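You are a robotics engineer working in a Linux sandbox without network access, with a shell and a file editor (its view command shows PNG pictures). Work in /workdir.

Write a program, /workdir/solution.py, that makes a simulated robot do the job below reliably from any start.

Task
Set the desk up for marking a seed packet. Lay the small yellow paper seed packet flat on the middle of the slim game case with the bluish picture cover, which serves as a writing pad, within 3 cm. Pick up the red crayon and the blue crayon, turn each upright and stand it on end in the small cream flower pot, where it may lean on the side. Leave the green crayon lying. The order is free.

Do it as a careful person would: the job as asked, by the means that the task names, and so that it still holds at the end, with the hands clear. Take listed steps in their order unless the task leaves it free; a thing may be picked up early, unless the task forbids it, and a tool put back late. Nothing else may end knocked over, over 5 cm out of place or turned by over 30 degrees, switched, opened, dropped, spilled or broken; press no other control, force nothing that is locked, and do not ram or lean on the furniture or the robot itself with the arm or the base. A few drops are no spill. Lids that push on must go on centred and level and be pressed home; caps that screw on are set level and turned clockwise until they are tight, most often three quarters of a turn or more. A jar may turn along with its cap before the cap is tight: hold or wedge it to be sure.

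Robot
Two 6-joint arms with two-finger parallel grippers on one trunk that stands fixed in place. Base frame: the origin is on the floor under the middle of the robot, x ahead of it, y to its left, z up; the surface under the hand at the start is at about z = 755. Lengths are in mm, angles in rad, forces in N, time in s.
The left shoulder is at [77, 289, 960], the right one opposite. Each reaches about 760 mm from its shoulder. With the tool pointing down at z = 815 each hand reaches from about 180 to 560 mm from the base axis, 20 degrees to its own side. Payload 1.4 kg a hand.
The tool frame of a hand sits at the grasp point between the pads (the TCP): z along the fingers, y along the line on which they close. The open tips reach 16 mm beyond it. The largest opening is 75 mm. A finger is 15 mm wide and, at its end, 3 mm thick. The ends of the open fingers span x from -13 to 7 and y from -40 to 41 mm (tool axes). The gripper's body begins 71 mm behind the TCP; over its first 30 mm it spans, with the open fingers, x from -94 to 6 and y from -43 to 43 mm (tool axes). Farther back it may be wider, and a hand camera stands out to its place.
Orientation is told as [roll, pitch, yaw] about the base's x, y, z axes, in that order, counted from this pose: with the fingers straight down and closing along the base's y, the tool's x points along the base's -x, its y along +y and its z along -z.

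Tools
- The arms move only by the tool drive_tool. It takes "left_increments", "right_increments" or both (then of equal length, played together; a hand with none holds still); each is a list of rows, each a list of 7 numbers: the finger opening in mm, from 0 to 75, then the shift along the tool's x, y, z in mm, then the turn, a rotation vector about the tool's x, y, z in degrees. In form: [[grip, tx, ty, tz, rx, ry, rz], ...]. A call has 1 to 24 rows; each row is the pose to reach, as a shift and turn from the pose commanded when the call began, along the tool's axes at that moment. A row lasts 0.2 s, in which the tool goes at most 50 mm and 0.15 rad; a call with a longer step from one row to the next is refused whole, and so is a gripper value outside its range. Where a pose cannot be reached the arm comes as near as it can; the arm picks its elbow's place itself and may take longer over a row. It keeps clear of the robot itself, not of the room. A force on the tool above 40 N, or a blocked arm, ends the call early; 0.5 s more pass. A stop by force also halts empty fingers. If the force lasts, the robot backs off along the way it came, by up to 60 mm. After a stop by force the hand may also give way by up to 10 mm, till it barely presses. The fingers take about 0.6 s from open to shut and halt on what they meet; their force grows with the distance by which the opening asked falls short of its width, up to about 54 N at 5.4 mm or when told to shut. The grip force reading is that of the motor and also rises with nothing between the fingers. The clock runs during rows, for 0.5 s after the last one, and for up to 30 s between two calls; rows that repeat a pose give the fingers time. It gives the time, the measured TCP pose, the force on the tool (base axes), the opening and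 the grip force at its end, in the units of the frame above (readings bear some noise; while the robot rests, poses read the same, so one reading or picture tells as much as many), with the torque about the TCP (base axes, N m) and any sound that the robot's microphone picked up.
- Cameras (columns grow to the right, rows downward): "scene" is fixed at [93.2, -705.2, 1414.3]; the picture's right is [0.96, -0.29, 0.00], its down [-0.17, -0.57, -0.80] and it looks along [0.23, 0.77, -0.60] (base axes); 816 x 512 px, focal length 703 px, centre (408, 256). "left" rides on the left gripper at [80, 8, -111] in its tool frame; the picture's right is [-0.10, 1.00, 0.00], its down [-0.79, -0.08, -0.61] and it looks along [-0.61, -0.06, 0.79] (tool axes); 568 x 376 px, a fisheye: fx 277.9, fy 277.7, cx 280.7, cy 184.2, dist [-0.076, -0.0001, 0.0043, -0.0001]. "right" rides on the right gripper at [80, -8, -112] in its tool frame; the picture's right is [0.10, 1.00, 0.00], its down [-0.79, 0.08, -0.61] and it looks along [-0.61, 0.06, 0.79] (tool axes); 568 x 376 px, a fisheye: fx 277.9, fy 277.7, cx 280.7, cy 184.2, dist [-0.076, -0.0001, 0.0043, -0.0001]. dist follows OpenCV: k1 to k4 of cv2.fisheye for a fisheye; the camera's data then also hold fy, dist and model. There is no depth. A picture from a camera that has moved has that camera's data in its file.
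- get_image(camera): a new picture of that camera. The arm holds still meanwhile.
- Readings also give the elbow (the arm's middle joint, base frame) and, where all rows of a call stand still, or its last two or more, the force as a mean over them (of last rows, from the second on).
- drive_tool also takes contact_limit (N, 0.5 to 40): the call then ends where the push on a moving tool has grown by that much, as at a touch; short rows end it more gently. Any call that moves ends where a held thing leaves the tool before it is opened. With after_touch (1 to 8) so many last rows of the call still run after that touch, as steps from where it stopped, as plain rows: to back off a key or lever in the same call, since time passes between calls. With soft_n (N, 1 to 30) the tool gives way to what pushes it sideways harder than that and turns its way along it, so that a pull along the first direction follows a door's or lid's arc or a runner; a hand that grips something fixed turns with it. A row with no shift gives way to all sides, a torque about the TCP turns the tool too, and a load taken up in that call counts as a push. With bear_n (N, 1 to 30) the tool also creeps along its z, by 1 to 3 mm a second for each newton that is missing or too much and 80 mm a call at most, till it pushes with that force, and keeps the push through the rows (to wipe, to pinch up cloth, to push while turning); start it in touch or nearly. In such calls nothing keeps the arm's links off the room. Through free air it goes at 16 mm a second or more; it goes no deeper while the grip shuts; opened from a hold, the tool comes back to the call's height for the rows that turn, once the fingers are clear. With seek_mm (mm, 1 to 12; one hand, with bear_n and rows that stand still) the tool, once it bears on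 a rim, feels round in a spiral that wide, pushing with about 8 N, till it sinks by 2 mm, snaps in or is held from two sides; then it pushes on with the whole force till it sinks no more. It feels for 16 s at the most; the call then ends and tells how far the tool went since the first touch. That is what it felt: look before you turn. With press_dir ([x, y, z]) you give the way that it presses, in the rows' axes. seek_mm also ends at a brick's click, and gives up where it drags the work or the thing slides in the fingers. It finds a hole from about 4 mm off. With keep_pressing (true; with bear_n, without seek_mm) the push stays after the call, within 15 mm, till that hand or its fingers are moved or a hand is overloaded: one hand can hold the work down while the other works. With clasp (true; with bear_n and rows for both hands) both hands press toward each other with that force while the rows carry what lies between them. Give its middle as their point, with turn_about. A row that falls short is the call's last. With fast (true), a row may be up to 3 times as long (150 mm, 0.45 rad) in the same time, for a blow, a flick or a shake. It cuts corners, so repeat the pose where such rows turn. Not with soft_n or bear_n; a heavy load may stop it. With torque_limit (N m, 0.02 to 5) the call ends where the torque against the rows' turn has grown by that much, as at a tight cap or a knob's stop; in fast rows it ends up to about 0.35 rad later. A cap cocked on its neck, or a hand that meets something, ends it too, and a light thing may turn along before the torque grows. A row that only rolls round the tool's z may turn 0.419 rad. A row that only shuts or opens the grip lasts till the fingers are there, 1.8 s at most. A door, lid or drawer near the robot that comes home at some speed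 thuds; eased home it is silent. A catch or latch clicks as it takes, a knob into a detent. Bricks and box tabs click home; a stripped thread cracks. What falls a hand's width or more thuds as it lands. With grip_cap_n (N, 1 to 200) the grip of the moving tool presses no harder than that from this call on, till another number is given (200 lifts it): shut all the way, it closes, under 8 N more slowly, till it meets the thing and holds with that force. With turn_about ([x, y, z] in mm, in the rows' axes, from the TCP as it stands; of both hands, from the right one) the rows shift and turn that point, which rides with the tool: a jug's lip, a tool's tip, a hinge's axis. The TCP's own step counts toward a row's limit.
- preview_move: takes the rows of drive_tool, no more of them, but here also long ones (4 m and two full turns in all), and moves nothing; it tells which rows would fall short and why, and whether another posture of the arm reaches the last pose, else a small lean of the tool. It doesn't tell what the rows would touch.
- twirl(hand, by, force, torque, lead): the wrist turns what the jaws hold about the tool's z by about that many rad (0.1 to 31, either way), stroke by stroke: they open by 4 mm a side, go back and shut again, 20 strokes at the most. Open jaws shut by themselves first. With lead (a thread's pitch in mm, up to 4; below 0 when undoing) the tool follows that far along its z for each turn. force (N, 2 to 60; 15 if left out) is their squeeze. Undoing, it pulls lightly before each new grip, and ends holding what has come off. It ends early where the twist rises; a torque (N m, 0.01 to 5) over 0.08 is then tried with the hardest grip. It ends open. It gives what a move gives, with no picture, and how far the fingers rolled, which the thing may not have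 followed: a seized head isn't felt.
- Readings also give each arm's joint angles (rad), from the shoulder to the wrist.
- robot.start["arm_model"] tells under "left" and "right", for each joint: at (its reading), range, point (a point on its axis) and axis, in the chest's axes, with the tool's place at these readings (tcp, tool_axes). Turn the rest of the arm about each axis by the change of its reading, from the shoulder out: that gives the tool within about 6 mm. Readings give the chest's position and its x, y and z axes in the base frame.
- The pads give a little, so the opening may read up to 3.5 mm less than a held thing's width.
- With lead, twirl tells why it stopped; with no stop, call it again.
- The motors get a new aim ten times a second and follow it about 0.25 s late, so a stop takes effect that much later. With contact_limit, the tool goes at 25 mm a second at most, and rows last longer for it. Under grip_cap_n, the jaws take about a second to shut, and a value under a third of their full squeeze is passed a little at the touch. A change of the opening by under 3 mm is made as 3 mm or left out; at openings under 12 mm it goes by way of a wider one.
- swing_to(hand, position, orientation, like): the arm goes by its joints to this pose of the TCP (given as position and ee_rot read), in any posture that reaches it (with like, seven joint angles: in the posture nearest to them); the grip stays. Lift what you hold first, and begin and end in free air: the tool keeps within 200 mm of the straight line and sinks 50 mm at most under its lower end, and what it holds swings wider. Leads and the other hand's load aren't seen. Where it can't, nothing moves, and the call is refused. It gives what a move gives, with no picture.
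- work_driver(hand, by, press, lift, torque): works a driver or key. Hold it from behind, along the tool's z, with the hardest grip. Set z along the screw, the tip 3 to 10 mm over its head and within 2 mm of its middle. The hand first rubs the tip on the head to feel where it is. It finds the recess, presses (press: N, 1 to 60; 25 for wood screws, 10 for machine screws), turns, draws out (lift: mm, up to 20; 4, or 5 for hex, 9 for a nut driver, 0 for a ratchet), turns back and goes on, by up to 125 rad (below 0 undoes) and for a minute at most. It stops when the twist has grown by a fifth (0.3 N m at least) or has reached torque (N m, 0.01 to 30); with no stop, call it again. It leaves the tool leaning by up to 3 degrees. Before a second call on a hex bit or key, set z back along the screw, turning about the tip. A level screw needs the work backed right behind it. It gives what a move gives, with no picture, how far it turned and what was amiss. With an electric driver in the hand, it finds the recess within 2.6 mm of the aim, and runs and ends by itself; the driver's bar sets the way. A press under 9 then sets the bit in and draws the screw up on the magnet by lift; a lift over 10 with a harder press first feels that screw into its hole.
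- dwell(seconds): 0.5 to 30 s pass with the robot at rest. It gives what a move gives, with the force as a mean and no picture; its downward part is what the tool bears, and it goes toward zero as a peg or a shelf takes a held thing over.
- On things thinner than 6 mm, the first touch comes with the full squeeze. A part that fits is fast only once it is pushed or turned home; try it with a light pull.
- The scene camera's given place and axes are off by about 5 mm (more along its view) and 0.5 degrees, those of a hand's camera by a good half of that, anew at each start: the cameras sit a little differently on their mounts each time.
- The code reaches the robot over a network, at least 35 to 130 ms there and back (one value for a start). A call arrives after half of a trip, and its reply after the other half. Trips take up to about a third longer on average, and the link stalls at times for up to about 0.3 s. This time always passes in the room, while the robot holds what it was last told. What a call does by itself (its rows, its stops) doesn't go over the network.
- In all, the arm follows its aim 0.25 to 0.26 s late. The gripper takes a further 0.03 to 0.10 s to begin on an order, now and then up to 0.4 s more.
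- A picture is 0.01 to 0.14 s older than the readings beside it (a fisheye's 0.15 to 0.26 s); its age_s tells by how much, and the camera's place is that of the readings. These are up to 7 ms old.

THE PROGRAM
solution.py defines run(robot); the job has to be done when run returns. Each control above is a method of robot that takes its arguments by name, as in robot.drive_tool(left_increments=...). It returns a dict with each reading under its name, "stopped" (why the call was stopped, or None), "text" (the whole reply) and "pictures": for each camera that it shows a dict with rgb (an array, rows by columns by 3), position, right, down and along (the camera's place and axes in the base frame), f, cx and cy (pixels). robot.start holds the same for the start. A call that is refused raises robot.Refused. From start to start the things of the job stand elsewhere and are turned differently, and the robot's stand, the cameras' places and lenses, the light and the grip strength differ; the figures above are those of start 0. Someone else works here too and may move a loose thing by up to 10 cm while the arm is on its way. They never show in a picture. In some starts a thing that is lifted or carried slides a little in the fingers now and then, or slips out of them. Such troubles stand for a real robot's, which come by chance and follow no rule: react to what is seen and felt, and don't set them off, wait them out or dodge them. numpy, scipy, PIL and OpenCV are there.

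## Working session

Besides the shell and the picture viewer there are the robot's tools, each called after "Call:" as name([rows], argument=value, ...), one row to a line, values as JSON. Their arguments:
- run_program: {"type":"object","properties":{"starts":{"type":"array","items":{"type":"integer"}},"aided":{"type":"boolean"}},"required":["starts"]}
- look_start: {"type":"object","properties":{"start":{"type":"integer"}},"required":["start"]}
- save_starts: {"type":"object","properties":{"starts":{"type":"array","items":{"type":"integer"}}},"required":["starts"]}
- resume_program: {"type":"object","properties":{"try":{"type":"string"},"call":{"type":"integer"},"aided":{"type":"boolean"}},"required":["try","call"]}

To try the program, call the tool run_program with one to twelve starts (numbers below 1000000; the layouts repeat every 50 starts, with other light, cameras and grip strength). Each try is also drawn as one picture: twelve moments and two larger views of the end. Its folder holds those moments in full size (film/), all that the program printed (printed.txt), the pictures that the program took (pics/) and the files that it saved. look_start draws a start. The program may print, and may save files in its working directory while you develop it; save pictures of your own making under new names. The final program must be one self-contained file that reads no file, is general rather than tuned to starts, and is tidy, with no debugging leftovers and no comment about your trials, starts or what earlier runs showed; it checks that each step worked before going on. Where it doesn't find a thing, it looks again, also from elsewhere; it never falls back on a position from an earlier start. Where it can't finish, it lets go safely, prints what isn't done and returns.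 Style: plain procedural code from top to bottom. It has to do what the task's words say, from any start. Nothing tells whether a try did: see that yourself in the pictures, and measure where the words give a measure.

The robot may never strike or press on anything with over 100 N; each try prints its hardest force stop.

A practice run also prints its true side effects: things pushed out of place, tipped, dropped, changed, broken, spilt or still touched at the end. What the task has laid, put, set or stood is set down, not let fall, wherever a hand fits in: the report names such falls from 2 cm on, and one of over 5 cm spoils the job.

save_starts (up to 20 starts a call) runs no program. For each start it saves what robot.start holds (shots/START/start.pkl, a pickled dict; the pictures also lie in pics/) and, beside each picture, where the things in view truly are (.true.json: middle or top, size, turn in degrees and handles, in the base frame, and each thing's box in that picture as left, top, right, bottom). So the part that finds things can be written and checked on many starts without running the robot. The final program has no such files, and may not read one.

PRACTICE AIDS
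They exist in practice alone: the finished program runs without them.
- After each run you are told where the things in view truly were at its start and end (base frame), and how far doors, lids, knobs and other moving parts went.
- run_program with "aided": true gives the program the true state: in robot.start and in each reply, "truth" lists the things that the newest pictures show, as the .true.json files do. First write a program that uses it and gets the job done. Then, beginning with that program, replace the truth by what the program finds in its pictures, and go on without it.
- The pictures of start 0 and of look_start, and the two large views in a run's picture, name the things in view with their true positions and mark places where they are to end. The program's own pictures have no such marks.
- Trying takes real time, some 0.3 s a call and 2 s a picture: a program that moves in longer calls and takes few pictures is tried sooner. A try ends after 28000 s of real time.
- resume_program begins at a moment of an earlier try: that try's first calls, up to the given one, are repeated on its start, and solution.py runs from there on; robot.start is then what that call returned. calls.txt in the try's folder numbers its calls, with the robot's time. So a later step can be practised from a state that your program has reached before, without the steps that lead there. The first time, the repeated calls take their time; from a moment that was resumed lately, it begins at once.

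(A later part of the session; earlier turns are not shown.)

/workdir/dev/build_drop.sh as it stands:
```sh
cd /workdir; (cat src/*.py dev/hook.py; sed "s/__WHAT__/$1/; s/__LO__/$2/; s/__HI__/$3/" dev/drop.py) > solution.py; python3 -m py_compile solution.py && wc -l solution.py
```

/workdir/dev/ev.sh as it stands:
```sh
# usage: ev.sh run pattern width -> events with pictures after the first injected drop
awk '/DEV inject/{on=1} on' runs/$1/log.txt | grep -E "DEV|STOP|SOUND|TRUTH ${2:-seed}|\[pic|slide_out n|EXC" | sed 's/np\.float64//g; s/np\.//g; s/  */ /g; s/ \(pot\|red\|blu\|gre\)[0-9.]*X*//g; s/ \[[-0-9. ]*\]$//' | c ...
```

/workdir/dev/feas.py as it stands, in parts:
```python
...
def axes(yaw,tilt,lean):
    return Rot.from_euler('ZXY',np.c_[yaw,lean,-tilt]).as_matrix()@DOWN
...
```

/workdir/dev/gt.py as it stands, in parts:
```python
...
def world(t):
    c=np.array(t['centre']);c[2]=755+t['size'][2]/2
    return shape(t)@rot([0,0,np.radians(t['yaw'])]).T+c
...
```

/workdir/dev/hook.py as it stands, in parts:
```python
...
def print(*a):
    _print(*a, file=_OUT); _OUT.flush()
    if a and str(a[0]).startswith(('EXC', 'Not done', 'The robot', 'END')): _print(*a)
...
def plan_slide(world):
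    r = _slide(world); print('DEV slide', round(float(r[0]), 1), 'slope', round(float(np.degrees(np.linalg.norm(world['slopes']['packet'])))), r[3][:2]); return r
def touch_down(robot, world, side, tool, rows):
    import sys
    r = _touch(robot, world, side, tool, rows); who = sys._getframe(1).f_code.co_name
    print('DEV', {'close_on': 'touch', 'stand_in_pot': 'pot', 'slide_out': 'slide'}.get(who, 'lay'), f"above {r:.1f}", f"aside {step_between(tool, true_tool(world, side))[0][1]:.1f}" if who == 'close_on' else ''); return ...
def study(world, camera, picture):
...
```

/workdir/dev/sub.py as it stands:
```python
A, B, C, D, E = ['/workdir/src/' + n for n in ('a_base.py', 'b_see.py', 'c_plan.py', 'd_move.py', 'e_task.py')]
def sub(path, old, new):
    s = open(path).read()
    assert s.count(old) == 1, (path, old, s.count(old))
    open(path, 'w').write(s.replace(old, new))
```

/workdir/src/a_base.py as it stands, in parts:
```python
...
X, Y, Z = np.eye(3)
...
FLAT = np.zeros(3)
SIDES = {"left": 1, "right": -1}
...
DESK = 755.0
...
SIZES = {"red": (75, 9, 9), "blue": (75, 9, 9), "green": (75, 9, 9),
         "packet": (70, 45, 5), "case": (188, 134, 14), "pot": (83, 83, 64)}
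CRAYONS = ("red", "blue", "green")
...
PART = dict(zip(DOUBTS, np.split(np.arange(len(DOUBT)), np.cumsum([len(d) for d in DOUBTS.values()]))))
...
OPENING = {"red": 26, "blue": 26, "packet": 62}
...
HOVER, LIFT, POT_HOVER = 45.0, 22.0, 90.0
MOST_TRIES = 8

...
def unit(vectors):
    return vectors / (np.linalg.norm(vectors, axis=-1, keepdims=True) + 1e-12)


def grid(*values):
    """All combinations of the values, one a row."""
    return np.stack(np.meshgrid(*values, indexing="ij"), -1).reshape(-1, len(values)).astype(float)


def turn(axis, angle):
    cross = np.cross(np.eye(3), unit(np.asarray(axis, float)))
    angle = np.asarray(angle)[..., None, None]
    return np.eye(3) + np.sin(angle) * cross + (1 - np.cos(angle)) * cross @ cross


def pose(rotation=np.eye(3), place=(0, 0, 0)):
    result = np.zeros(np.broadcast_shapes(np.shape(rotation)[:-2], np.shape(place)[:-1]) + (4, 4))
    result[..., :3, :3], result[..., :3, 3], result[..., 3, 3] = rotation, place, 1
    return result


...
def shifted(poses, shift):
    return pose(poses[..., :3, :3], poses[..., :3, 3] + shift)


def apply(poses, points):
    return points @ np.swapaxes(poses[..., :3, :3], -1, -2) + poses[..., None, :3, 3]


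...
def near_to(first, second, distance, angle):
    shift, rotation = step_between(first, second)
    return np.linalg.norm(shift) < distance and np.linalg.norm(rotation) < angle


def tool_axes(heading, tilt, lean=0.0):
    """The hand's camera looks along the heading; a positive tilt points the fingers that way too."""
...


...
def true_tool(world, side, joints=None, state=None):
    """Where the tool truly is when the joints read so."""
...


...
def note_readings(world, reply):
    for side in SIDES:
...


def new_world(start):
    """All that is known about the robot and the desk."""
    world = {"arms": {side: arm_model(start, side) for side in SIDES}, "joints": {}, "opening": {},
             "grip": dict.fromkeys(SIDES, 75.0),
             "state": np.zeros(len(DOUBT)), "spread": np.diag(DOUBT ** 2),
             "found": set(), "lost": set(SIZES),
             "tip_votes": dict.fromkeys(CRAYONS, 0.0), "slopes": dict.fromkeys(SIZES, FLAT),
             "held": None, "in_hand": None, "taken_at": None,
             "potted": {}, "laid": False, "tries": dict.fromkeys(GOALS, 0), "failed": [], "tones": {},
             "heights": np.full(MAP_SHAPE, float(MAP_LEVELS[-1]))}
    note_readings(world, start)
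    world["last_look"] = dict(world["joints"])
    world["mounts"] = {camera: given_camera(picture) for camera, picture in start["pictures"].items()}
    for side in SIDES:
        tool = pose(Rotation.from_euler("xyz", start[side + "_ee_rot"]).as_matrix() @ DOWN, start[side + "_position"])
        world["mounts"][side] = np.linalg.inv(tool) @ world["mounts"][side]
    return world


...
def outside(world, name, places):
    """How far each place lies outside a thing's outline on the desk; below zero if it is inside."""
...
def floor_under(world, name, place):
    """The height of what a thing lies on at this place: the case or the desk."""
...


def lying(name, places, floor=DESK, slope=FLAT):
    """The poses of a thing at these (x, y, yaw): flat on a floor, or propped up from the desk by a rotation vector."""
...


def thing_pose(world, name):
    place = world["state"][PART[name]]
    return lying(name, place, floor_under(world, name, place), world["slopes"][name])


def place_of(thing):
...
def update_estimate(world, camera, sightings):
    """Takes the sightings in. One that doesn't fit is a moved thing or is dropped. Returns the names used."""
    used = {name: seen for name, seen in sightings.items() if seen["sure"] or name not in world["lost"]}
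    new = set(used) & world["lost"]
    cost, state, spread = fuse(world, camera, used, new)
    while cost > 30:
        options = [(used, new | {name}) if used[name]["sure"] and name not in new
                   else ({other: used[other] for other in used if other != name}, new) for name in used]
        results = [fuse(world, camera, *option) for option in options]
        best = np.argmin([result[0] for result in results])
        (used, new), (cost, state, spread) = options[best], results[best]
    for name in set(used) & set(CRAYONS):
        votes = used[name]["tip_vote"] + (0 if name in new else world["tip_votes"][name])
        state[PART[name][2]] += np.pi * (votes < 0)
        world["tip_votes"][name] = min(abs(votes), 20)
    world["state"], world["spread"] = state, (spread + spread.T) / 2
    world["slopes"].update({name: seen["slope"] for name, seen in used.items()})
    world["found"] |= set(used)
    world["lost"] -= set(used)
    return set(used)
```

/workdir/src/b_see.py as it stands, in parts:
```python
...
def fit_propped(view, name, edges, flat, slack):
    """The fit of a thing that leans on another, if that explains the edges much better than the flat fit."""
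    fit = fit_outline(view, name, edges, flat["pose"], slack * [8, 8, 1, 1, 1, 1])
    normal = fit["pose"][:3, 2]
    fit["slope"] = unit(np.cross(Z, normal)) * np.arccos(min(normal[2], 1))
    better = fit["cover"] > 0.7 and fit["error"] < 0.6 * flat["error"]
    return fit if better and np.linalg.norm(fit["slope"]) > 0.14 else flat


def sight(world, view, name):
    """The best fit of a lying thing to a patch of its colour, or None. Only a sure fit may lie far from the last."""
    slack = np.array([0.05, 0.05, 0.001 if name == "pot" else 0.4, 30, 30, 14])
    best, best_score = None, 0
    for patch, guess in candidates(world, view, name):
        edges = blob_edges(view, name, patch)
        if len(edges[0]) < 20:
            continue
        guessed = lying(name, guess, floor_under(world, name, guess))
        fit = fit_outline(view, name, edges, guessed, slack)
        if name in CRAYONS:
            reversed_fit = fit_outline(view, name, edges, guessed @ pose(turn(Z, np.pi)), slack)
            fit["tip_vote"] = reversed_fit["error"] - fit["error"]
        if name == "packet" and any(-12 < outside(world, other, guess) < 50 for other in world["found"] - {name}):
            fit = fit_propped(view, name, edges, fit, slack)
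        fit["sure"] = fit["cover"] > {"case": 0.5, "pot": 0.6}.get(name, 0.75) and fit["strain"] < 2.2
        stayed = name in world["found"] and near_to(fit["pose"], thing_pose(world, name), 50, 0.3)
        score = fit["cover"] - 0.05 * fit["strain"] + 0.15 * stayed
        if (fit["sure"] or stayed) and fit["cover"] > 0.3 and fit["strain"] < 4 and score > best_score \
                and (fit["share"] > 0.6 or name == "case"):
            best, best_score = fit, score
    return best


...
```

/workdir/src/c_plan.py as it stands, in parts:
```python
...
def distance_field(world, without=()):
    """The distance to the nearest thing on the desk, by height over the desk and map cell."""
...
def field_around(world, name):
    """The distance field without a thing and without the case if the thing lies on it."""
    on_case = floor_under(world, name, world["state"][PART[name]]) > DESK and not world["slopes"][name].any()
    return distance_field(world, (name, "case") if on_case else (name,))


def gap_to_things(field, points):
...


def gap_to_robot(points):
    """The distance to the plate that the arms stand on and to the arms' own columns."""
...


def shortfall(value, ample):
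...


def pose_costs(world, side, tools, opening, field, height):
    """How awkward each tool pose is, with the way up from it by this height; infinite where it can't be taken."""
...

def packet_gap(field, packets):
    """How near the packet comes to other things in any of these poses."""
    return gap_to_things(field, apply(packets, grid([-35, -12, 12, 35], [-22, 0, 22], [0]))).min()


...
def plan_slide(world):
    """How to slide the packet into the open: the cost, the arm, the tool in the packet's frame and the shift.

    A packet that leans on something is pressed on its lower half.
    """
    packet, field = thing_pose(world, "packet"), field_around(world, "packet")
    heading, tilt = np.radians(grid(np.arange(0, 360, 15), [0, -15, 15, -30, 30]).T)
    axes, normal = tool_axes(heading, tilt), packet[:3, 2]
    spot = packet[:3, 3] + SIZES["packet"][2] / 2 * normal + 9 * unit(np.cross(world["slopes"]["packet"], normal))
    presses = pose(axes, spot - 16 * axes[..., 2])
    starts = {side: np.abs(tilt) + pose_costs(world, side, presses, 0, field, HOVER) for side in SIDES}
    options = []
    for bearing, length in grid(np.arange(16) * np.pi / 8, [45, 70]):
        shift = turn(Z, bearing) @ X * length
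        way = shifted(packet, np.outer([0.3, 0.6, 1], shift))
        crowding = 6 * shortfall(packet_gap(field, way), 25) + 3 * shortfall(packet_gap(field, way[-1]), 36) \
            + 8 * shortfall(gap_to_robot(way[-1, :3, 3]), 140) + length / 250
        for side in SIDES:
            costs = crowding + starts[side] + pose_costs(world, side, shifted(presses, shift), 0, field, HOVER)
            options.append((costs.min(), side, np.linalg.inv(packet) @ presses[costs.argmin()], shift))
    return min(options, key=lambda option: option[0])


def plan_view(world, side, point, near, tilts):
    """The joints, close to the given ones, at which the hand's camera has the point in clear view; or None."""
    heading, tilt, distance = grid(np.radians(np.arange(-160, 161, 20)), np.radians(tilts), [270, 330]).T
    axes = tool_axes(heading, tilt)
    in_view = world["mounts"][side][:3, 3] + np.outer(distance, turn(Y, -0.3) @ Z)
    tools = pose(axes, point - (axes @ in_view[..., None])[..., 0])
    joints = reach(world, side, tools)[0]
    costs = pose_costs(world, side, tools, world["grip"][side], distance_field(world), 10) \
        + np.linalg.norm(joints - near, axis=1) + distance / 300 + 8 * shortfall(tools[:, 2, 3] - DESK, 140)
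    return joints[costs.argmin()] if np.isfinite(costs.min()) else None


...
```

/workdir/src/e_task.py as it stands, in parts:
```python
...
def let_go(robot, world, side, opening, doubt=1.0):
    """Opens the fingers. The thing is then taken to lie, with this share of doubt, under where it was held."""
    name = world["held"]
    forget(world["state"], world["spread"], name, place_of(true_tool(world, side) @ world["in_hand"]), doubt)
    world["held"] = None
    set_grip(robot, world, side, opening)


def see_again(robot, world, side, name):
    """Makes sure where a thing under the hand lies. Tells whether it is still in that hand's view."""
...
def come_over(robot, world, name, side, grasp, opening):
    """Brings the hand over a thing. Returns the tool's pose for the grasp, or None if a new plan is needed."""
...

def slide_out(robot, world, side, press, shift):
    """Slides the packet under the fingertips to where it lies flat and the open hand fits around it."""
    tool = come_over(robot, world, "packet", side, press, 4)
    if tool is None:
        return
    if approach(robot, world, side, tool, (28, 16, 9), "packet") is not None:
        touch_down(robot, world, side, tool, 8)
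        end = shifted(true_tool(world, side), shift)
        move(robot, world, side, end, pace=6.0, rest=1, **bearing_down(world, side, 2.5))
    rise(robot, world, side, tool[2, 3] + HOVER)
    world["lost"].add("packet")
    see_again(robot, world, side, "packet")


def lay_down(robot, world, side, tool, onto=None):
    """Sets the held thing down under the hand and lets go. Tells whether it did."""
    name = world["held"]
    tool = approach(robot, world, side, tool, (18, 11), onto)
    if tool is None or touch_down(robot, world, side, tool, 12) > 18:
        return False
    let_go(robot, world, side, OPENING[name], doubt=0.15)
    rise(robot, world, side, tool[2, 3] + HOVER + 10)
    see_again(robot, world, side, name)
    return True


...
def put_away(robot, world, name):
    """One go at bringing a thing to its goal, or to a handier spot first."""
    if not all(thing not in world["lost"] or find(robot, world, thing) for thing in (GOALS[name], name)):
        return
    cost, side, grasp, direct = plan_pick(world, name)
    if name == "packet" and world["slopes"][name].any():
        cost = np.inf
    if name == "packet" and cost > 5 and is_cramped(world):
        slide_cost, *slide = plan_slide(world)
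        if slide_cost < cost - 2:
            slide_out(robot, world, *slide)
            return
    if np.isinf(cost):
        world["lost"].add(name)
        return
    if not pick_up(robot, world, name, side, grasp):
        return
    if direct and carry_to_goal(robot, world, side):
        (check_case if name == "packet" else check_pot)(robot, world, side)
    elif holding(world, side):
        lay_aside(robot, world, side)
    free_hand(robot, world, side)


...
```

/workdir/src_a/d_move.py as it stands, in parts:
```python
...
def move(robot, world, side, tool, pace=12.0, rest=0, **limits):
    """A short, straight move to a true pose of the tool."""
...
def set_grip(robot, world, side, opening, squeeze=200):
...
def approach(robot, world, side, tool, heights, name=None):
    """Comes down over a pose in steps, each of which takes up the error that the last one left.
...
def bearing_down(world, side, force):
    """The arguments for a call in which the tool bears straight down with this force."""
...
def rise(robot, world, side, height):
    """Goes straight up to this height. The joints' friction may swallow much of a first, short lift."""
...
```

View /tmp/a.png

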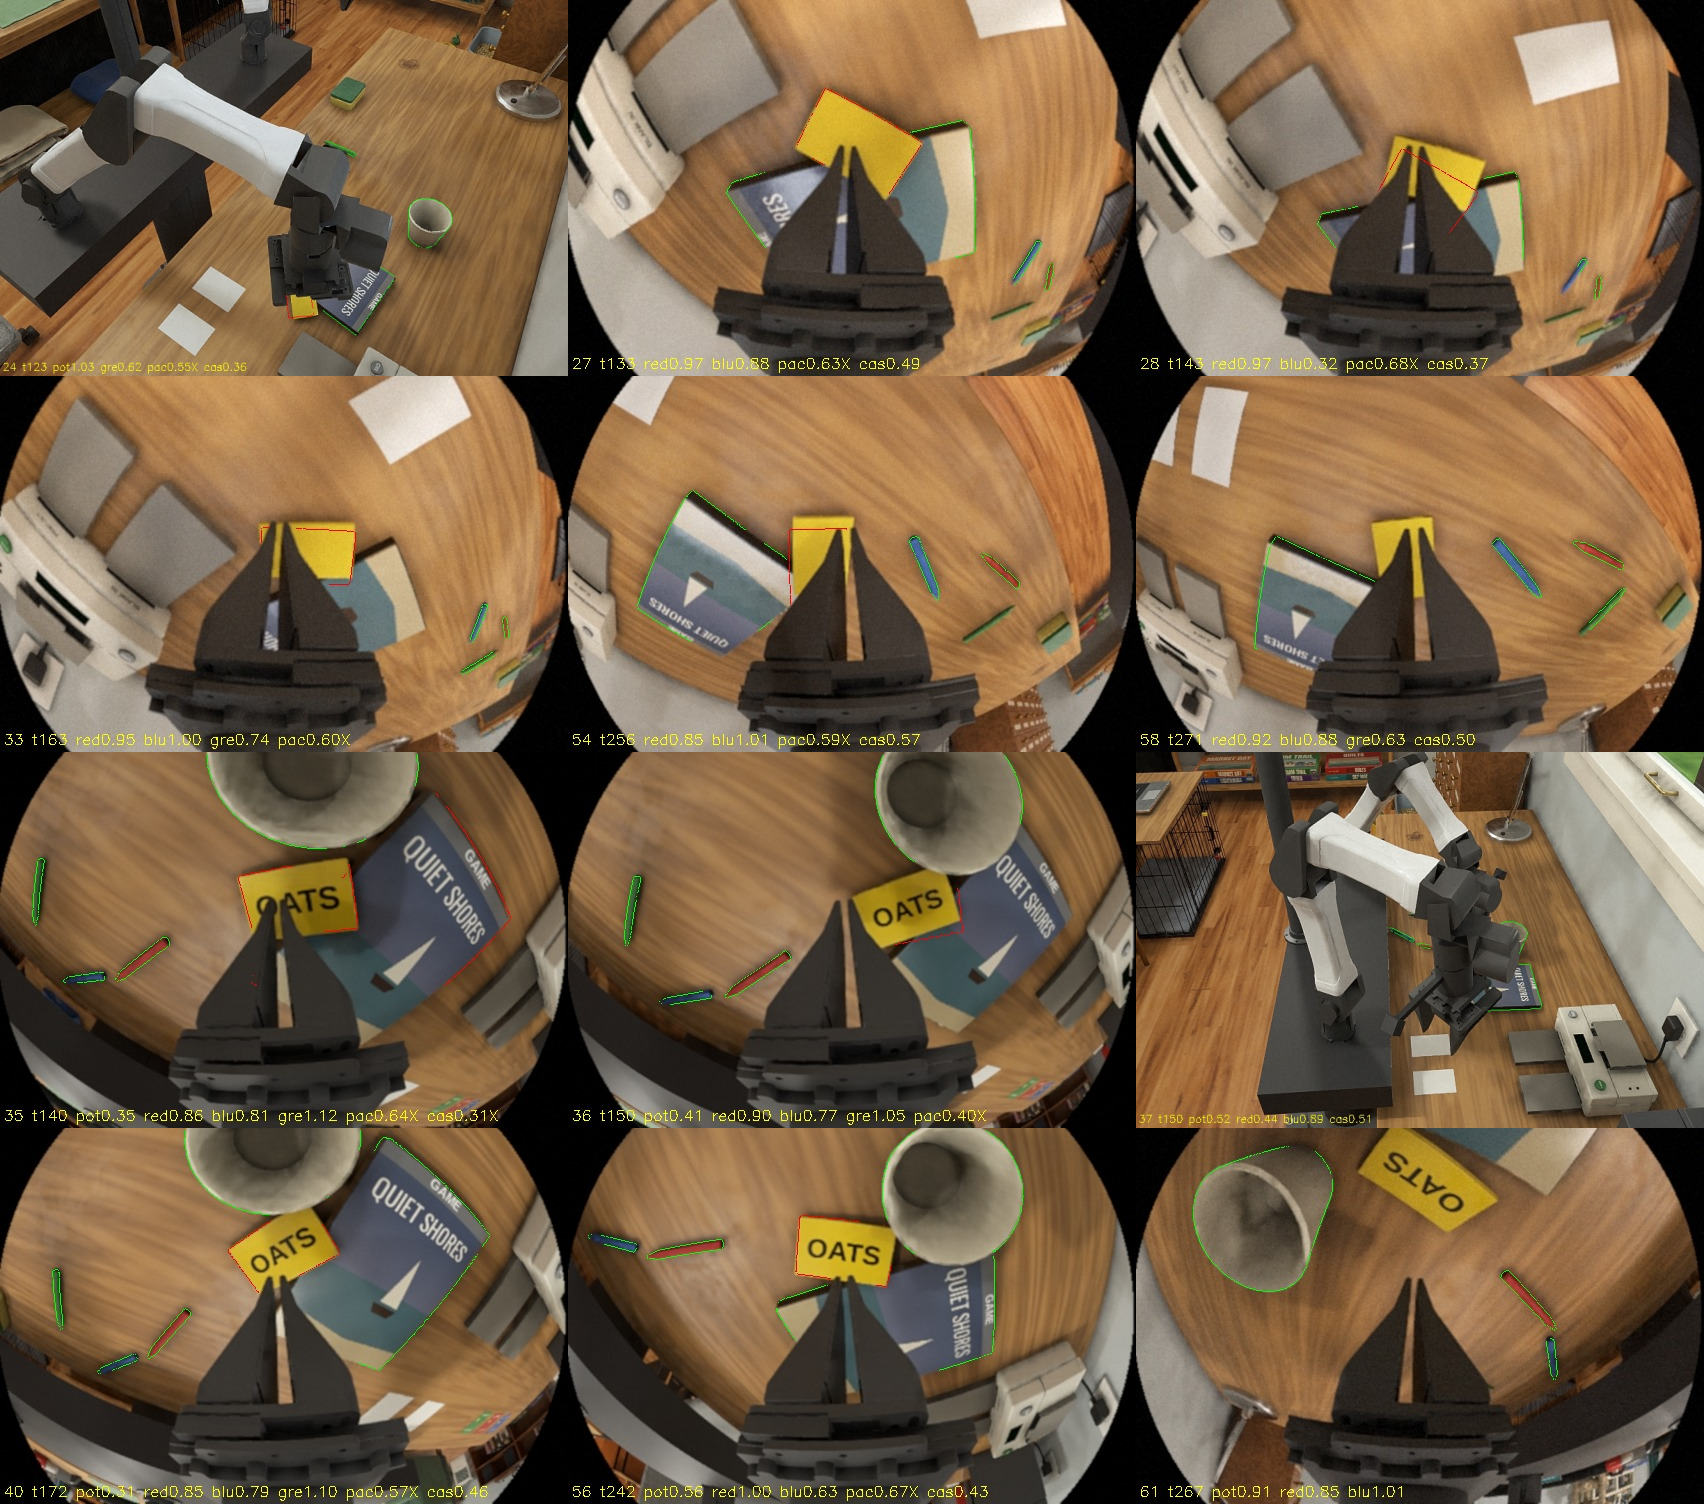

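```bash
cd /workdir/dev && python3 - <<'EOF'
from sub import *
sub(B, 'better = fit["cover"] > 0.7 and', 'better = fit["cover"] > 0.45 and')
sub(C, '''    """How to slide the packet into the open: the cost, the arm, the tool in the packet's frame and the shift.

    A packet that leans on something is pressed on its lower half.
    """
''', '''    """How to slide the packet into the open: the cost, the arm, the tool in the packet's frame and the shift."""
''')
sub(C, '''    axes, normal = tool_axes(heading, tilt), packet[:3, 2]
    spot = packet[:3, 3] + SIZES["packet"][2] / 2 * normal + 9 * unit(np.cross(world["slopes"]["packet"], normal))
    presses = pose(axes, spot - 16 * axes[..., 2])
''', '''    axes = tool_axes(heading, tilt)
    presses = pose(axes, packet[:3, 3] + SIZES["packet"][2] / 2 * Z - 16 * axes[..., 2])
''')
s = open(E).read()
old = s[s.index('def slide_out('):s.index('def lay_down(')]
sub(E, old, '''def slide_out(robot, world, side, press, shift):
    """Slides the packet under the fingertips to where it lies flat and the open hand fits around it."""
    tool = come_over(robot, world, "packet", side, press, OPENING["packet"])
    if tool is None:
        return
    set_grip(robot, world, side, 4)
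    if approach(robot, world, side, tool, (28, 16, 9), "packet") is not None:
        touch_down(robot, world, side, tool, 8)
        raised = thing_pose(world, "packet")[2, 3] - DESK - SIZES["packet"][2] / 2
        end = shifted(true_tool(world, side), shift - raised * Z)
        move(robot, world, side, end, pace=3.2, rest=1, **bearing_down(world, side, 2.5))
    rise(robot, world, side, tool[2, 3] + HOVER)
    set_grip(robot, world, side, OPENING["packet"])
    world["lost"].add("packet")
    see_again(robot, world, side, "packet")


''')
EOF
cd .. && cat > dev/ev2.sh <<'EOF'
# usage: ev2.sh run [thing] -> one line per injected drop
for d in runs/$1*; do echo "== $d"; awk '/DEV inject/{on=1} on' $d/log.txt | grep -E "DEV (inject|slide [0-9]|result|touch|no)|STOP|SOUND|TRUTH ${2:-seed}|EXC|<find" | sed 's/np\.float64//g; s/np\.//g; s/  */ /g; s/\.0\b//g' | awk '/inject/{printf "\nDROP %s",$NF;on=1;next} /result/{printf " => %s %s",$4,$5;on=0;next} !on{next} /TRUTH/{sub(/.*\(/,"(");gsub(/, /,",");if(!held)printf " %s",$0;next} /DEV slide/{sub(/DEV slide [0-9.]* slope /,"");printf " SLIDE^%s",$0;held=0;next} /touch/{printf " GRASP%s",$4;held=1;next} /<find/{printf " f";next} /STOP/{printf " STOP";held=0;next} {printf " %s",substr($0,1,60)} /result/{held=0}END{print ""}' | grep -v '^$'; done
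EOF
sed -i 's/printf "\\nDROP %s",$NF;on=1/printf "\\nDROP %s",$NF;held=0;on=1/' dev/ev2.sh; sh dev/build_drop.sh "['packet']*3" 2 30
```

```text
1408 solution.py
```

Call:
run_program(starts=[91,92,94], aided=true)

```text
start 91: the program ran to its end; ended at 319 s after 224 calls; force stops 0; side effects: none; picture: runs/022_start91/film.png
truly, at the start (base frame, mm): seed packet middle [262.0, -195.0, 757.0], turned 73.0 degrees; game case middle [417.0, -116.0, 762.0], turned 179.0 degrees; crayon middle [287.0, 34.0, 759.0], turned 160.0 degrees; old pot top [485.0, 14.0, 759.0], turned 180.0 degrees; crayon middle [206.0, 89.0, 759.0], turned 140.0 degrees; crayon middle [273.0, 180.0, 759.0], turned 180.0 degrees; blank photo card middle [250.0, -270.0, 755.0], turned -90.0 degrees; flower pot middle [485.0, 14.0, 787.0], turned 180.0 degrees; blank photo card middle [250.0, -360.0, 755.0], turned -90.0 degrees; photo printer power button middle [560.0, -265.0, 822.0], slid to -0.0 (shut 0.0, open 2.0); photo printer middle [545.0, -350.0, 787.0], turned -90.0 degrees; photo printer print button middle [560.0, -435.0, 822.0], slid to -0.0 (shut 0.0, open 2.0); printer ribbon lid middle [624.0, -350.0, 831.0], turned to -0.0 degrees (shut 0.0, open 100.0); small sponge middle [190.0, 370.0, 771.0]; used ribbon cartridge middle [622.0, -350.0, 810.0], turned -90.0 degrees; photo printer plug middle [738.0, -350.0, 865.0], turned -90.0 degrees
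truly, at the end (base frame, mm): seed packet middle [412.0, -116.0, 771.0], turned -76.0 degrees; game case middle [412.0, -116.0, 762.0], turned 179.0 degrees; crayon middle [287.0, 34.0, 759.0], turned 160.0 degrees; crayon middle [206.0, 89.0, 759.0], turned 140.0 degrees; small sponge middle [190.0, 370.0, 771.0]; blank photo card middle [250.0, -360.0, 755.0], turned -90.0 degrees; blank photo card middle [250.0, -270.0, 755.0], turned -90.0 degrees; expired card middle [250.0, -610.0, 755.0], turned -90.0 degrees; crayon middle [273.0, 180.0, 759.0], turned 180.0 degrees; expired card middle [250.0, -700.0, 755.0], turned -82.0 degrees; photo printer print button middle [560.0, -435.0, 822.0], slid to -0.0 (shut 0.0, open 2.0); desk lamp middle [511.0, 630.0, 983.0], turned -90.0 degrees; photo printer power button middle [560.0, -265.0, 822.0], slid to -0.0 (shut 0.0, open 2.0); photo printer middle [545.0, -350.0, 787.0], turned -90.0 degrees; expired card middle [250.0, -790.0, 755.0], turned -74.0 degrees; desk lamp switch middle [583.0, 583.0, 777.0], slid to -0.0 (shut 0.0, open 2.0)
truly, parts that move: photo printer power button slides from 0 (shut) to 2 (open) mm: -0 at the start, -0 to -0 on the way, -0 at the end; photo printer print button slides from 0 (shut) to 2 (open) mm: -0 at the start, -0 to -0 on the way, -0 at the end; printer ribbon lid turns from 0 (shut) to 100 (open) degrees: -0 at the start, -0 to -0 on the way, -0 at the end; desk lamp switch slides from 0 (shut) to 2 (open) mm: -0 at the start, -0 to -0 on the way, -0 at the end
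END {'red': 0, 'blue': 0, 'packet': 3} failed 6 cpu 30

start 92: the program ran to its end; ended at 337 s after 231 calls; force stops 0; side effects: none; picture: runs/022_start92/film.png
truly, at the start (base frame, mm): seed packet middle [373.0, -101.0, 757.0], turned 167.0 degrees; game case middle [548.0, 5.0, 762.0], turned 84.0 degrees; crayon middle [268.0, 27.0, 759.0], turned 43.0 degrees; old pot top [447.0, 184.0, 759.0], turned -21.0 degrees; crayon middle [352.0, 4.0, 759.0], turned -85.0 degrees; blank photo card middle [300.0, -270.0, 755.0], turned -90.0 degrees; crayon middle [323.0, 180.0, 759.0], turned 180.0 degrees; flower pot middle [447.0, 184.0, 787.0], turned -21.0 degrees; blank photo card middle [300.0, -360.0, 755.0], turned -90.0 degrees; photo printer power button middle [610.0, -265.0, 822.0], slid to -0.0 (shut 0.0, open 2.0); small sponge middle [240.0, 370.0, 771.0]; photo printer middle [595.0, -350.0, 787.0], turned -90.0 degrees; printer ribbon lid middle [674.0, -350.0, 831.0], turned to -0.0 degrees (shut 0.0, open 100.0); photo printer print button middle [610.0, -435.0, 822.0], slid to -0.0 (shut 0.0, open 2.0); used ribbon cartridge middle [672.0, -350.0, 810.0], turned -90.0 degrees
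truly, at the end (base frame, mm): seed packet middle [571.0, 7.0, 771.0], turned 164.0 degrees; game case middle [571.0, 12.0, 762.0], turned 81.0 degrees; crayon middle [268.0, 27.0, 759.0], turned 43.0 degrees; old pot top [436.0, 191.0, 759.0], turned -29.0 degrees; crayon middle [352.0, 4.0, 759.0], turned -85.0 degrees; small sponge middle [240.0, 370.0, 771.0]; blank photo card middle [300.0, -360.0, 755.0], turned -90.0 degrees; expired card middle [300.0, -610.0, 755.0], turned -90.0 degrees; blank photo card middle [300.0, -270.0, 755.0], turned -90.0 degrees; expired card middle [300.0, -700.0, 755.0], turned -82.0 degrees; flower pot middle [436.0, 191.0, 787.0], turned -29.0 degrees; photo printer print button middle [610.0, -435.0, 822.0], slid to -0.0 (shut 0.0, open 2.0); expired card middle [300.0, -790.0, 755.0], turned -74.0 degrees; desk lamp middle [561.0, 630.0, 983.0], turned -90.0 degrees
truly, parts that move: photo printer power button slides from 0 (shut) to 2 (open) mm: -0 at the start, -0 to -0 on the way, -0 at the end; printer ribbon lid turns from 0 (shut) to 100 (open) degrees: -0 at the start, -0 to -0 on the way, -0 at the end; photo printer print button slides from 0 (shut) to 2 (open) mm: -0 at the start, -0 to -0 on the way, -0 at the end; desk lamp switch slides from 0 (shut) to 2 (open) mm: -0 at the start, -0 to -0 on the way, -0 at the end
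END {'red': 0, 'blue': 0, 'packet': 2} failed 3 cpu 29

start 94: the program ran to its end; ended at 455 s after 291 calls; force stops 0; side effects: none; picture: runs/022_start94/film.png
truly, at the start (base frame, mm): seed packet middle [303.0, -171.0, 757.0], turned 168.0 degrees; game case middle [578.0, -98.0, 762.0], turned -6.0 degrees; crayon middle [381.0, -69.0, 759.0], turned 93.0 degrees; old pot top [438.0, 74.0, 759.0], turned 37.0 degrees; crayon middle [323.0, 81.0, 759.0], turned -99.0 degrees; crayon middle [273.0, 180.0, 759.0], turned 180.0 degrees; flower pot middle [438.0, 74.0, 787.0], turned 37.0 degrees; blank photo card middle [250.0, -270.0, 755.0], turned -90.0 degrees; blank photo card middle [250.0, -360.0, 755.0], turned -90.0 degrees; photo printer power button middle [560.0, -265.0, 822.0], slid to -0.0 (shut 0.0, open 2.0); small sponge middle [190.0, 370.0, 771.0]; photo printer middle [545.0, -350.0, 787.0], turned -90.0 degrees; photo printer print button middle [560.0, -435.0, 822.0], slid to -0.0 (shut 0.0, open 2.0); printer ribbon lid middle [624.0, -350.0, 831.0], turned to -0.0 degrees (shut 0.0, open 100.0); used ribbon cartridge middle [622.0, -350.0, 810.0], turned -90.0 degrees
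truly, at the end (base frame, mm): seed packet middle [605.0, -79.0, 771.0], turned 30.0 degrees; game case middle [603.0, -78.0, 762.0], turned -18.0 degrees; crayon middle [381.0, -69.0, 759.0], turned 93.0 degrees; old pot top [438.0, 74.0, 759.0], turned 37.0 degrees; crayon middle [323.0, 81.0, 759.0], turned -99.0 degrees; small sponge middle [190.0, 370.0, 771.0]; blank photo card middle [250.0, -360.0, 755.0], turned -90.0 degrees; blank photo card middle [250.0, -270.0, 755.0], turned -90.0 degrees; expired card middle [250.0, -610.0, 755.0], turned -90.0 degrees; crayon middle [273.0, 180.0, 759.0], turned 180.0 degrees; expired card middle [250.0, -700.0, 755.0], turned -82.0 degrees; photo printer print button middle [560.0, -435.0, 822.0], slid to -0.0 (shut 0.0, open 2.0); desk lamp middle [511.0, 630.0, 983.0], turned -90.0 degrees; photo printer power button middle [560.0, -265.0, 822.0], slid to -0.0 (shut 0.0, open 2.0); photo printer middle [545.0, -350.0, 787.0], turned -90.0 degrees; printer ribbon lid middle [624.0, -350.0, 831.0], turned to -0.0 degrees (shut 0.0, open 100.0)
truly, parts that move: photo printer power button slides from 0 (shut) to 2 (open) mm: -0 at the start, -0 to -0 on the way, -0 at the end; photo printer print button slides from 0 (shut) to 2 (open) mm: -0 at the start, -0 to -0 on the way, -0 at the end; printer ribbon lid turns from 0 (shut) to 100 (open) degrees: -0 at the start, -0 to -0 on the way, -0 at the end; desk lamp switch slides from 0 (shut) to 2 (open) mm: -0 at the start, -0 to -0 on the way, -0 at the end
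END {'red': 0, 'blue': 0, 'packet': 8} failed 5 cpu 43
```

```bash
cd /workdir && sh dev/ev2.sh 022
```

```text
== runs/022_start91
DROP 20 (396,-199,768) 122 14 SLIDE^11 [-49.5 -49.5] (385,-212,766) 130 11 SLIDE^10 [-26.8 -64.7] SLIDE^8 [-26.8 -64.7] SLIDE^8 [-26.8 -64.7] SLIDE^10 [-26.8 -64.7] SLIDE^10 [-26.8 -64.7] (380,-218,765) 133 10 f SLIDE^14 [-26.8 -64.7] (381,-221,765) 132 10 f => FAILED 8
DROP 28 (382,-212,766) 121 11 SLIDE^8 [-26.8 -64.7] SLIDE^8 [-26.8 -64.7] (377,-218,765) 125 10 f f SLIDE^12 [-26.8 -64.7] f => FAILED 8
DROP 3 (327,-63,771) -59 0 GRASP1.6 => ok 3
== runs/022_start92
DROP 17 (459,-8,767) 132 13 SLIDE^12 [-41.6 17.2] (454,-9,766) 133 12 f SLIDE^12 [-49.5 49.5] (441,-17,765) 116 18 SLIDE^18 [-49.5 49.5] (417,14,757) 114 0 GRASP0.7 => ok 5
DROP 27 (569,120,766) -172 17 SLIDE^12 [ 0. 70.] SLIDE^10 [-26.8 64.7] (573,120,766) -174 17 SLIDE^16 [26.8 64.7] (576,122,765) -177 16 SLIDE^16 [26.8 64.7] SLIDE^14 [ 0. 70.] SLIDE^14 [49.5 49.5] (614,144,757) 174 0 GRASP0.2 => ok 8
DROP 4 (511,105,771) -166 0 GRASP13.3 => ok 2
== runs/022_start94
DROP 26 (569,-8,766) 89 14 SLIDE^11 [-26.8 64.7] (569,-3,766) 88 13 f SLIDE^13 [-26.8 64.7] SLIDE^10 [-26.8 64.7] f SLIDE^13 [-26.8 64.7] (569,1,765) 88 12 f SLIDE^12 [ 0. 70.] => FAILED 8
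DROP 28 (463,-67,757) 84 0 SLIDE^0 [-31.8 31.8] (446,-41,757) 83 0 GRASP-0.5 => ok 5
DROP 11 (477,-18,766) 36 24 f SLIDE^24 [-45. 0.] (473,-19,766) 38 22 SLIDE^21 [-45. 0.] (468,-18,765) 41 20 SLIDE^19 [49.5 49.5] (519,23,765) 57 21 f f SLIDE^20 [26.8 64.7] f SLIDE^19 [-49.5 -49.5] (507,9,757) 58 0 SLIDE^0 [-49.5 -49.5] (483,-17,757) 58 0 GRASP-1.1 => ok 8
```

```bash
cd /workdir/dev && python3 - <<'EOF'
from sub import *
sub(A, '''             "found": set(), "lost": set(SIZES),
             "tip_votes": dict.fromkeys(CRAYONS, 0.0), "slopes": dict.fromkeys(SIZES, FLAT),
''', '''             "found": set(), "lost": set(SIZES), "propped": set(), "tip_votes": dict.fromkeys(CRAYONS, 0.0),
''')
sub(A, '''def thing_pose(world, name):
    place = world["state"][PART[name]]
    return lying(name, place, floor_under(world, name, place), world["slopes"][name])
''', '''def thing_pose(world, name):
    """Where a thing lies. One that is propped up on another is taken as if it lay flat on the desk."""
    place = world["state"][PART[name]]
    return lying(name, place, DESK if name in world["propped"] else floor_under(world, name, place))
''')
sub(A, '''    world["slopes"].update({name: seen["slope"] for name, seen in used.items()})
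''', '''    world["propped"] = world["propped"] - set(used) | {name for name in used if used[name]["slope"].any()}
''')
sub(A, 'MOST_TRIES = 8', 'MOST_TRIES = 12')
sub(B, '''        stayed = name in world["found"] and near_to(fit["pose"], thing_pose(world, name), 50, 0.3)
''', '''        level = lying(name, fit["place"]) if fit["slope"].any() else fit["pose"]
        stayed = name in world["found"] and near_to(level, thing_pose(world, name), 50, 0.3)
''')
sub(C, '''    on_case = floor_under(world, name, world["state"][PART[name]]) > DESK and not world["slopes"][name].any()
''', '''    on_case = thing_pose(world, name)[2, 3] > DESK + SIZES["case"][2]
''')
s = open(C).read()
old = s[s.index('def packet_gap('):s.index('def plan_view(')]
sub(C, old, '''def packet_points(packets):
    """Points all over the packet in these poses."""
    return apply(packets, grid(np.linspace(-0.5, 0.5, 15), np.linspace(-0.5, 0.5, 10), [0]) * SIZES["packet"])


def is_cramped(world, cost):
    """Tells whether the robot's plate or a thing close by is what makes the packet this costly to grasp."""
    packet = thing_pose(world, "packet")
    return (cost > 5 and gap_to_robot(packet[:3, 3]) < 90) \\
        or (cost > 3 and gap_to_things(field_around(world, "packet"), packet_points(packet)).min() < 14)


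def plan_slide(world):
    """How to slide the packet into the open: the cost, the arm, the tool in the packet's frame and the shift."""
    packet, field = thing_pose(world, "packet"), field_around(world, "packet")
    heading, tilt = np.radians(grid(np.arange(0, 360, 15), [0, -15, 15, -30, 30]).T)
    axes = tool_axes(heading, tilt)
    presses = pose(axes, SIZES["packet"][2] / 2 * Z - 16 * axes[..., 2])
    options = []
    for bearing, length in grid(np.arange(16) * np.pi / 8, [45, 70]):
        shift = turn(Z, bearing) @ X * length
        gap = gap_to_things(field, packet_points(shifted(packet, np.outer([0.5, 1], shift)))).min()
        crowding = 6 * shortfall(gap, 25) + 8 * shortfall(gap_to_robot(packet[:3, 3] + shift), 140)
        ends = np.stack([packet @ presses, shifted(packet @ presses, shift)])
        for side in SIDES:
            costs = crowding + np.abs(tilt) + pose_costs(world, side, ends, 0, field, HOVER).sum(0)
            options.append((costs.min(), side, presses[costs.argmin()], shift))
    return min(options, key=lambda option: option[0])


def plan_nudge(world):
    """Where to set the shut fingers on the case so that spreading them pushes the propped packet off its edge.

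    Returns the cost, the arm and the tool in the packet's frame.
    """
    packet, field = thing_pose(world, "packet"), distance_field(world, ("packet", "case"))
    heading, tilt, sign = grid(np.radians(np.arange(0, 360, 10)), np.radians([0, -15, 15]), [1, -1]).T
    axes, points = tool_axes(heading, tilt), packet_points(packet)
    push, offsets = axes[..., 1] * sign[:, None], points - packet[:3, 3]
    behind = np.where(np.abs(np.cross(Z, push) @ offsets.T) < 9, -push @ offsets.T, 0).max(1) + 15
    tips = packet[:3, 3] - push * behind[:, None] + (SIZES["case"][2] - SIZES["packet"][2] / 2) * Z
    tools, pushed = pose(axes, tips - 16 * axes[..., 2]), points + 25 * push[:, None]
    drawbacks = np.abs(tilt) + 12 * shortfall(-outside(world, "case", tips), 16) \\
        + 2 * shortfall(outside(world, "case", pushed).min(1), 20) \\
        + 4 * shortfall(gap_to_things(field, pushed).min(1), 10)
    costs = np.array([drawbacks + pose_costs(world, side, tools, 75, field, HOVER) for side in SIDES])
    side, best = np.unravel_index(costs.argmin(), costs.shape)
    return costs[side, best], list(SIDES)[side], np.linalg.inv(packet) @ tools[best]


''')
s = open(E).read()
old = s[s.index('def slide_out('):s.index('def lay_down(')]
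sub(E, old, '''def shift_packet(robot, world, side, press, shift=None):
    """Sets the shut fingertips down, and then drags the packet by the shift or, with none, spreads them to push it."""
    tool = come_over(robot, world, "packet", side, press, OPENING["packet"])
    if tool is None:
        return
    set_grip(robot, world, side, 4)
    if approach(robot, world, side, tool, (28, 16, 9), "packet") is not None:
        height = touch_down(robot, world, side, tool, 8)
        if shift is not None:
            end = shifted(true_tool(world, side), shift)
            move(robot, world, side, end, pace=6.0, rest=1, **bearing_down(world, side, 2.5))
        elif height > -8:
            set_grip(robot, world, side, 75)
    rise(robot, world, side, tool[2, 3] + HOVER)
    set_grip(robot, world, side, 75)
    world["lost"].add("packet")
    see_again(robot, world, side, "packet")


def clear_packet(robot, world, cost):
    """Moves the packet if it is propped on the case or too cramped to grasp at this cost. Tells whether it tried."""
    if "packet" in world["propped"]:
        (own_cost, *way), limit = plan_nudge(world), 20
    elif is_cramped(world, cost):
        (own_cost, *way), limit = plan_slide(world), cost - 2
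    else:
        return False
    if own_cost < limit:
        shift_packet(robot, world, *way)
    return own_cost < limit


''')
s = open(E).read()
old = s[s.index('    if name == "packet" and world["slopes"]'):s.index('    if np.isinf(cost):')]
sub(E, old, '''    if name == "packet" and clear_packet(robot, world, cost):
        return
''')
sub(E, '''    world["held"] = None
    set_grip(robot, world, side, opening)''', '''    world["held"] = None
    world["propped"].discard(name)
    set_grip(robot, world, side, opening)''')
h = '/workdir/dev/hook.py'
sub(h, "round(float(np.degrees(np.linalg.norm(world['slopes']['packet'])))), r[3][:2]); return r\n", "0, r[3][:2].round()); return r\n_nudge = plan_nudge\ndef plan_nudge(world):\n    r = _nudge(world); print('DEV nudge', r[1][0], round(float(r[0]), 1)); return r\n")
sub(h, "'slide_out': 'slide'", "'shift_packet': 'press'")
EOF
cd .. && sed -i 's/DEV (inject|slide \[0-9\]|result|touch|no)/DEV (inject|slide [0-9]|result|touch|no|nudge|press)/; s|/touch/{printf|/nudge/{printf " NUDGE(%s%s)",$3,$4;held=0;next} /press/{printf "@%s",$4;next} /touch/{printf|' dev/ev2.sh && sed -i 's/slide_out n/shift_packet n/' dev/ev.sh && sh dev/build_drop.sh "['packet']*3" 4 30 && cat > dev/t_nudge.py <<'EOF'
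import sys, pickle, glob, types, time, numpy as np
np.set_printoptions(precision=1, suppress=True)
S = types.ModuleType('S'); exec(''.join(open(f).read() for f in sorted(glob.glob('/workdir/src/*.py'))), S.__dict__)
for d in sys.argv[1:]:
    L = pickle.load(open(d + '/log.pkl', 'rb')); w = S.new_world(L[0][2]); last = None
    for c in ('scene', 'left', 'right'): S.study(w, c, L[0][2]['pictures'][c])
    for n, k, r in L[1:110]:
        if 'right_position' in r: S.note_readings(w, r)
        if n == 'get_image' and not any(39.5 < w['opening'][h] < 49 for h in S.SIDES):
            S.study(w, k['camera'], r['pictures'][k['camera']])
            p = w['state'][S.PART['packet']]
            if w['propped'] and (last is None or np.linalg.norm(p[:2] - last[:2]) > 8):
                last = p.copy(); t = time.time(); c, side, g = S.plan_nudge(w); T = S.thing_pose(w, 'packet') @ g; tip = S.apply(T, 16 * S.Z[None])[0]
                print(p, 'out', S.outside(w, 'case', p).round(), 'cost', round(c, 1), side, 'tip', tip, 'tip out', S.outside(w, 'case', tip).round(), g[:3, 3], round(time.time() - t, 2))
EOF
python3 dev/t_nudge.py runs/022_*
```

```text
1443 solution.py
[ 391.9 -188.9    2.1] out 14.0 cost 2.6 right tip [ 391.9 -132.3  769. ] tip out -43.0 [ 48.4 -29.4  27.5] 0.09
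[ 379.8 -204.     2.3] out 30.0 cost 0.2 right tip [ 379.8 -147.7  769. ] tip out -26.0 [ 43.3 -36.   27.5] 0.08
[ 372.7 -211.9    2.3] out 38.0 cost 0.0 right tip [ 372.7 -156.   769. ] tip out -18.0 [ 40.7 -38.3  27.5] 0.09
[464.9 -16.   -0.8] out 20.0 cost 2.0 right tip [509.   -8.2 769. ] tip out -23.0 [27.5 35.5 27. ] 0.09
[447.9 -19.6  -1.1] out 38.0 cost 0.6 right tip [496.9 -47.9 769. ] tip out -14.0 [49.8 27.3 27. ] 0.08
[568.9 -15.3  -1.6] out 21.0 cost 2.2 right tip [532.7 -58.5 769. ] tip out -26.0 [ 44.1 -35.1  27.5] 0.08
[567.4  -5.3  -1.6] out 30.0 cost 1.4 right tip [531.1 -48.6 769. ] tip out -16.0 [ 44.8 -34.4  27.5] 0.13
```

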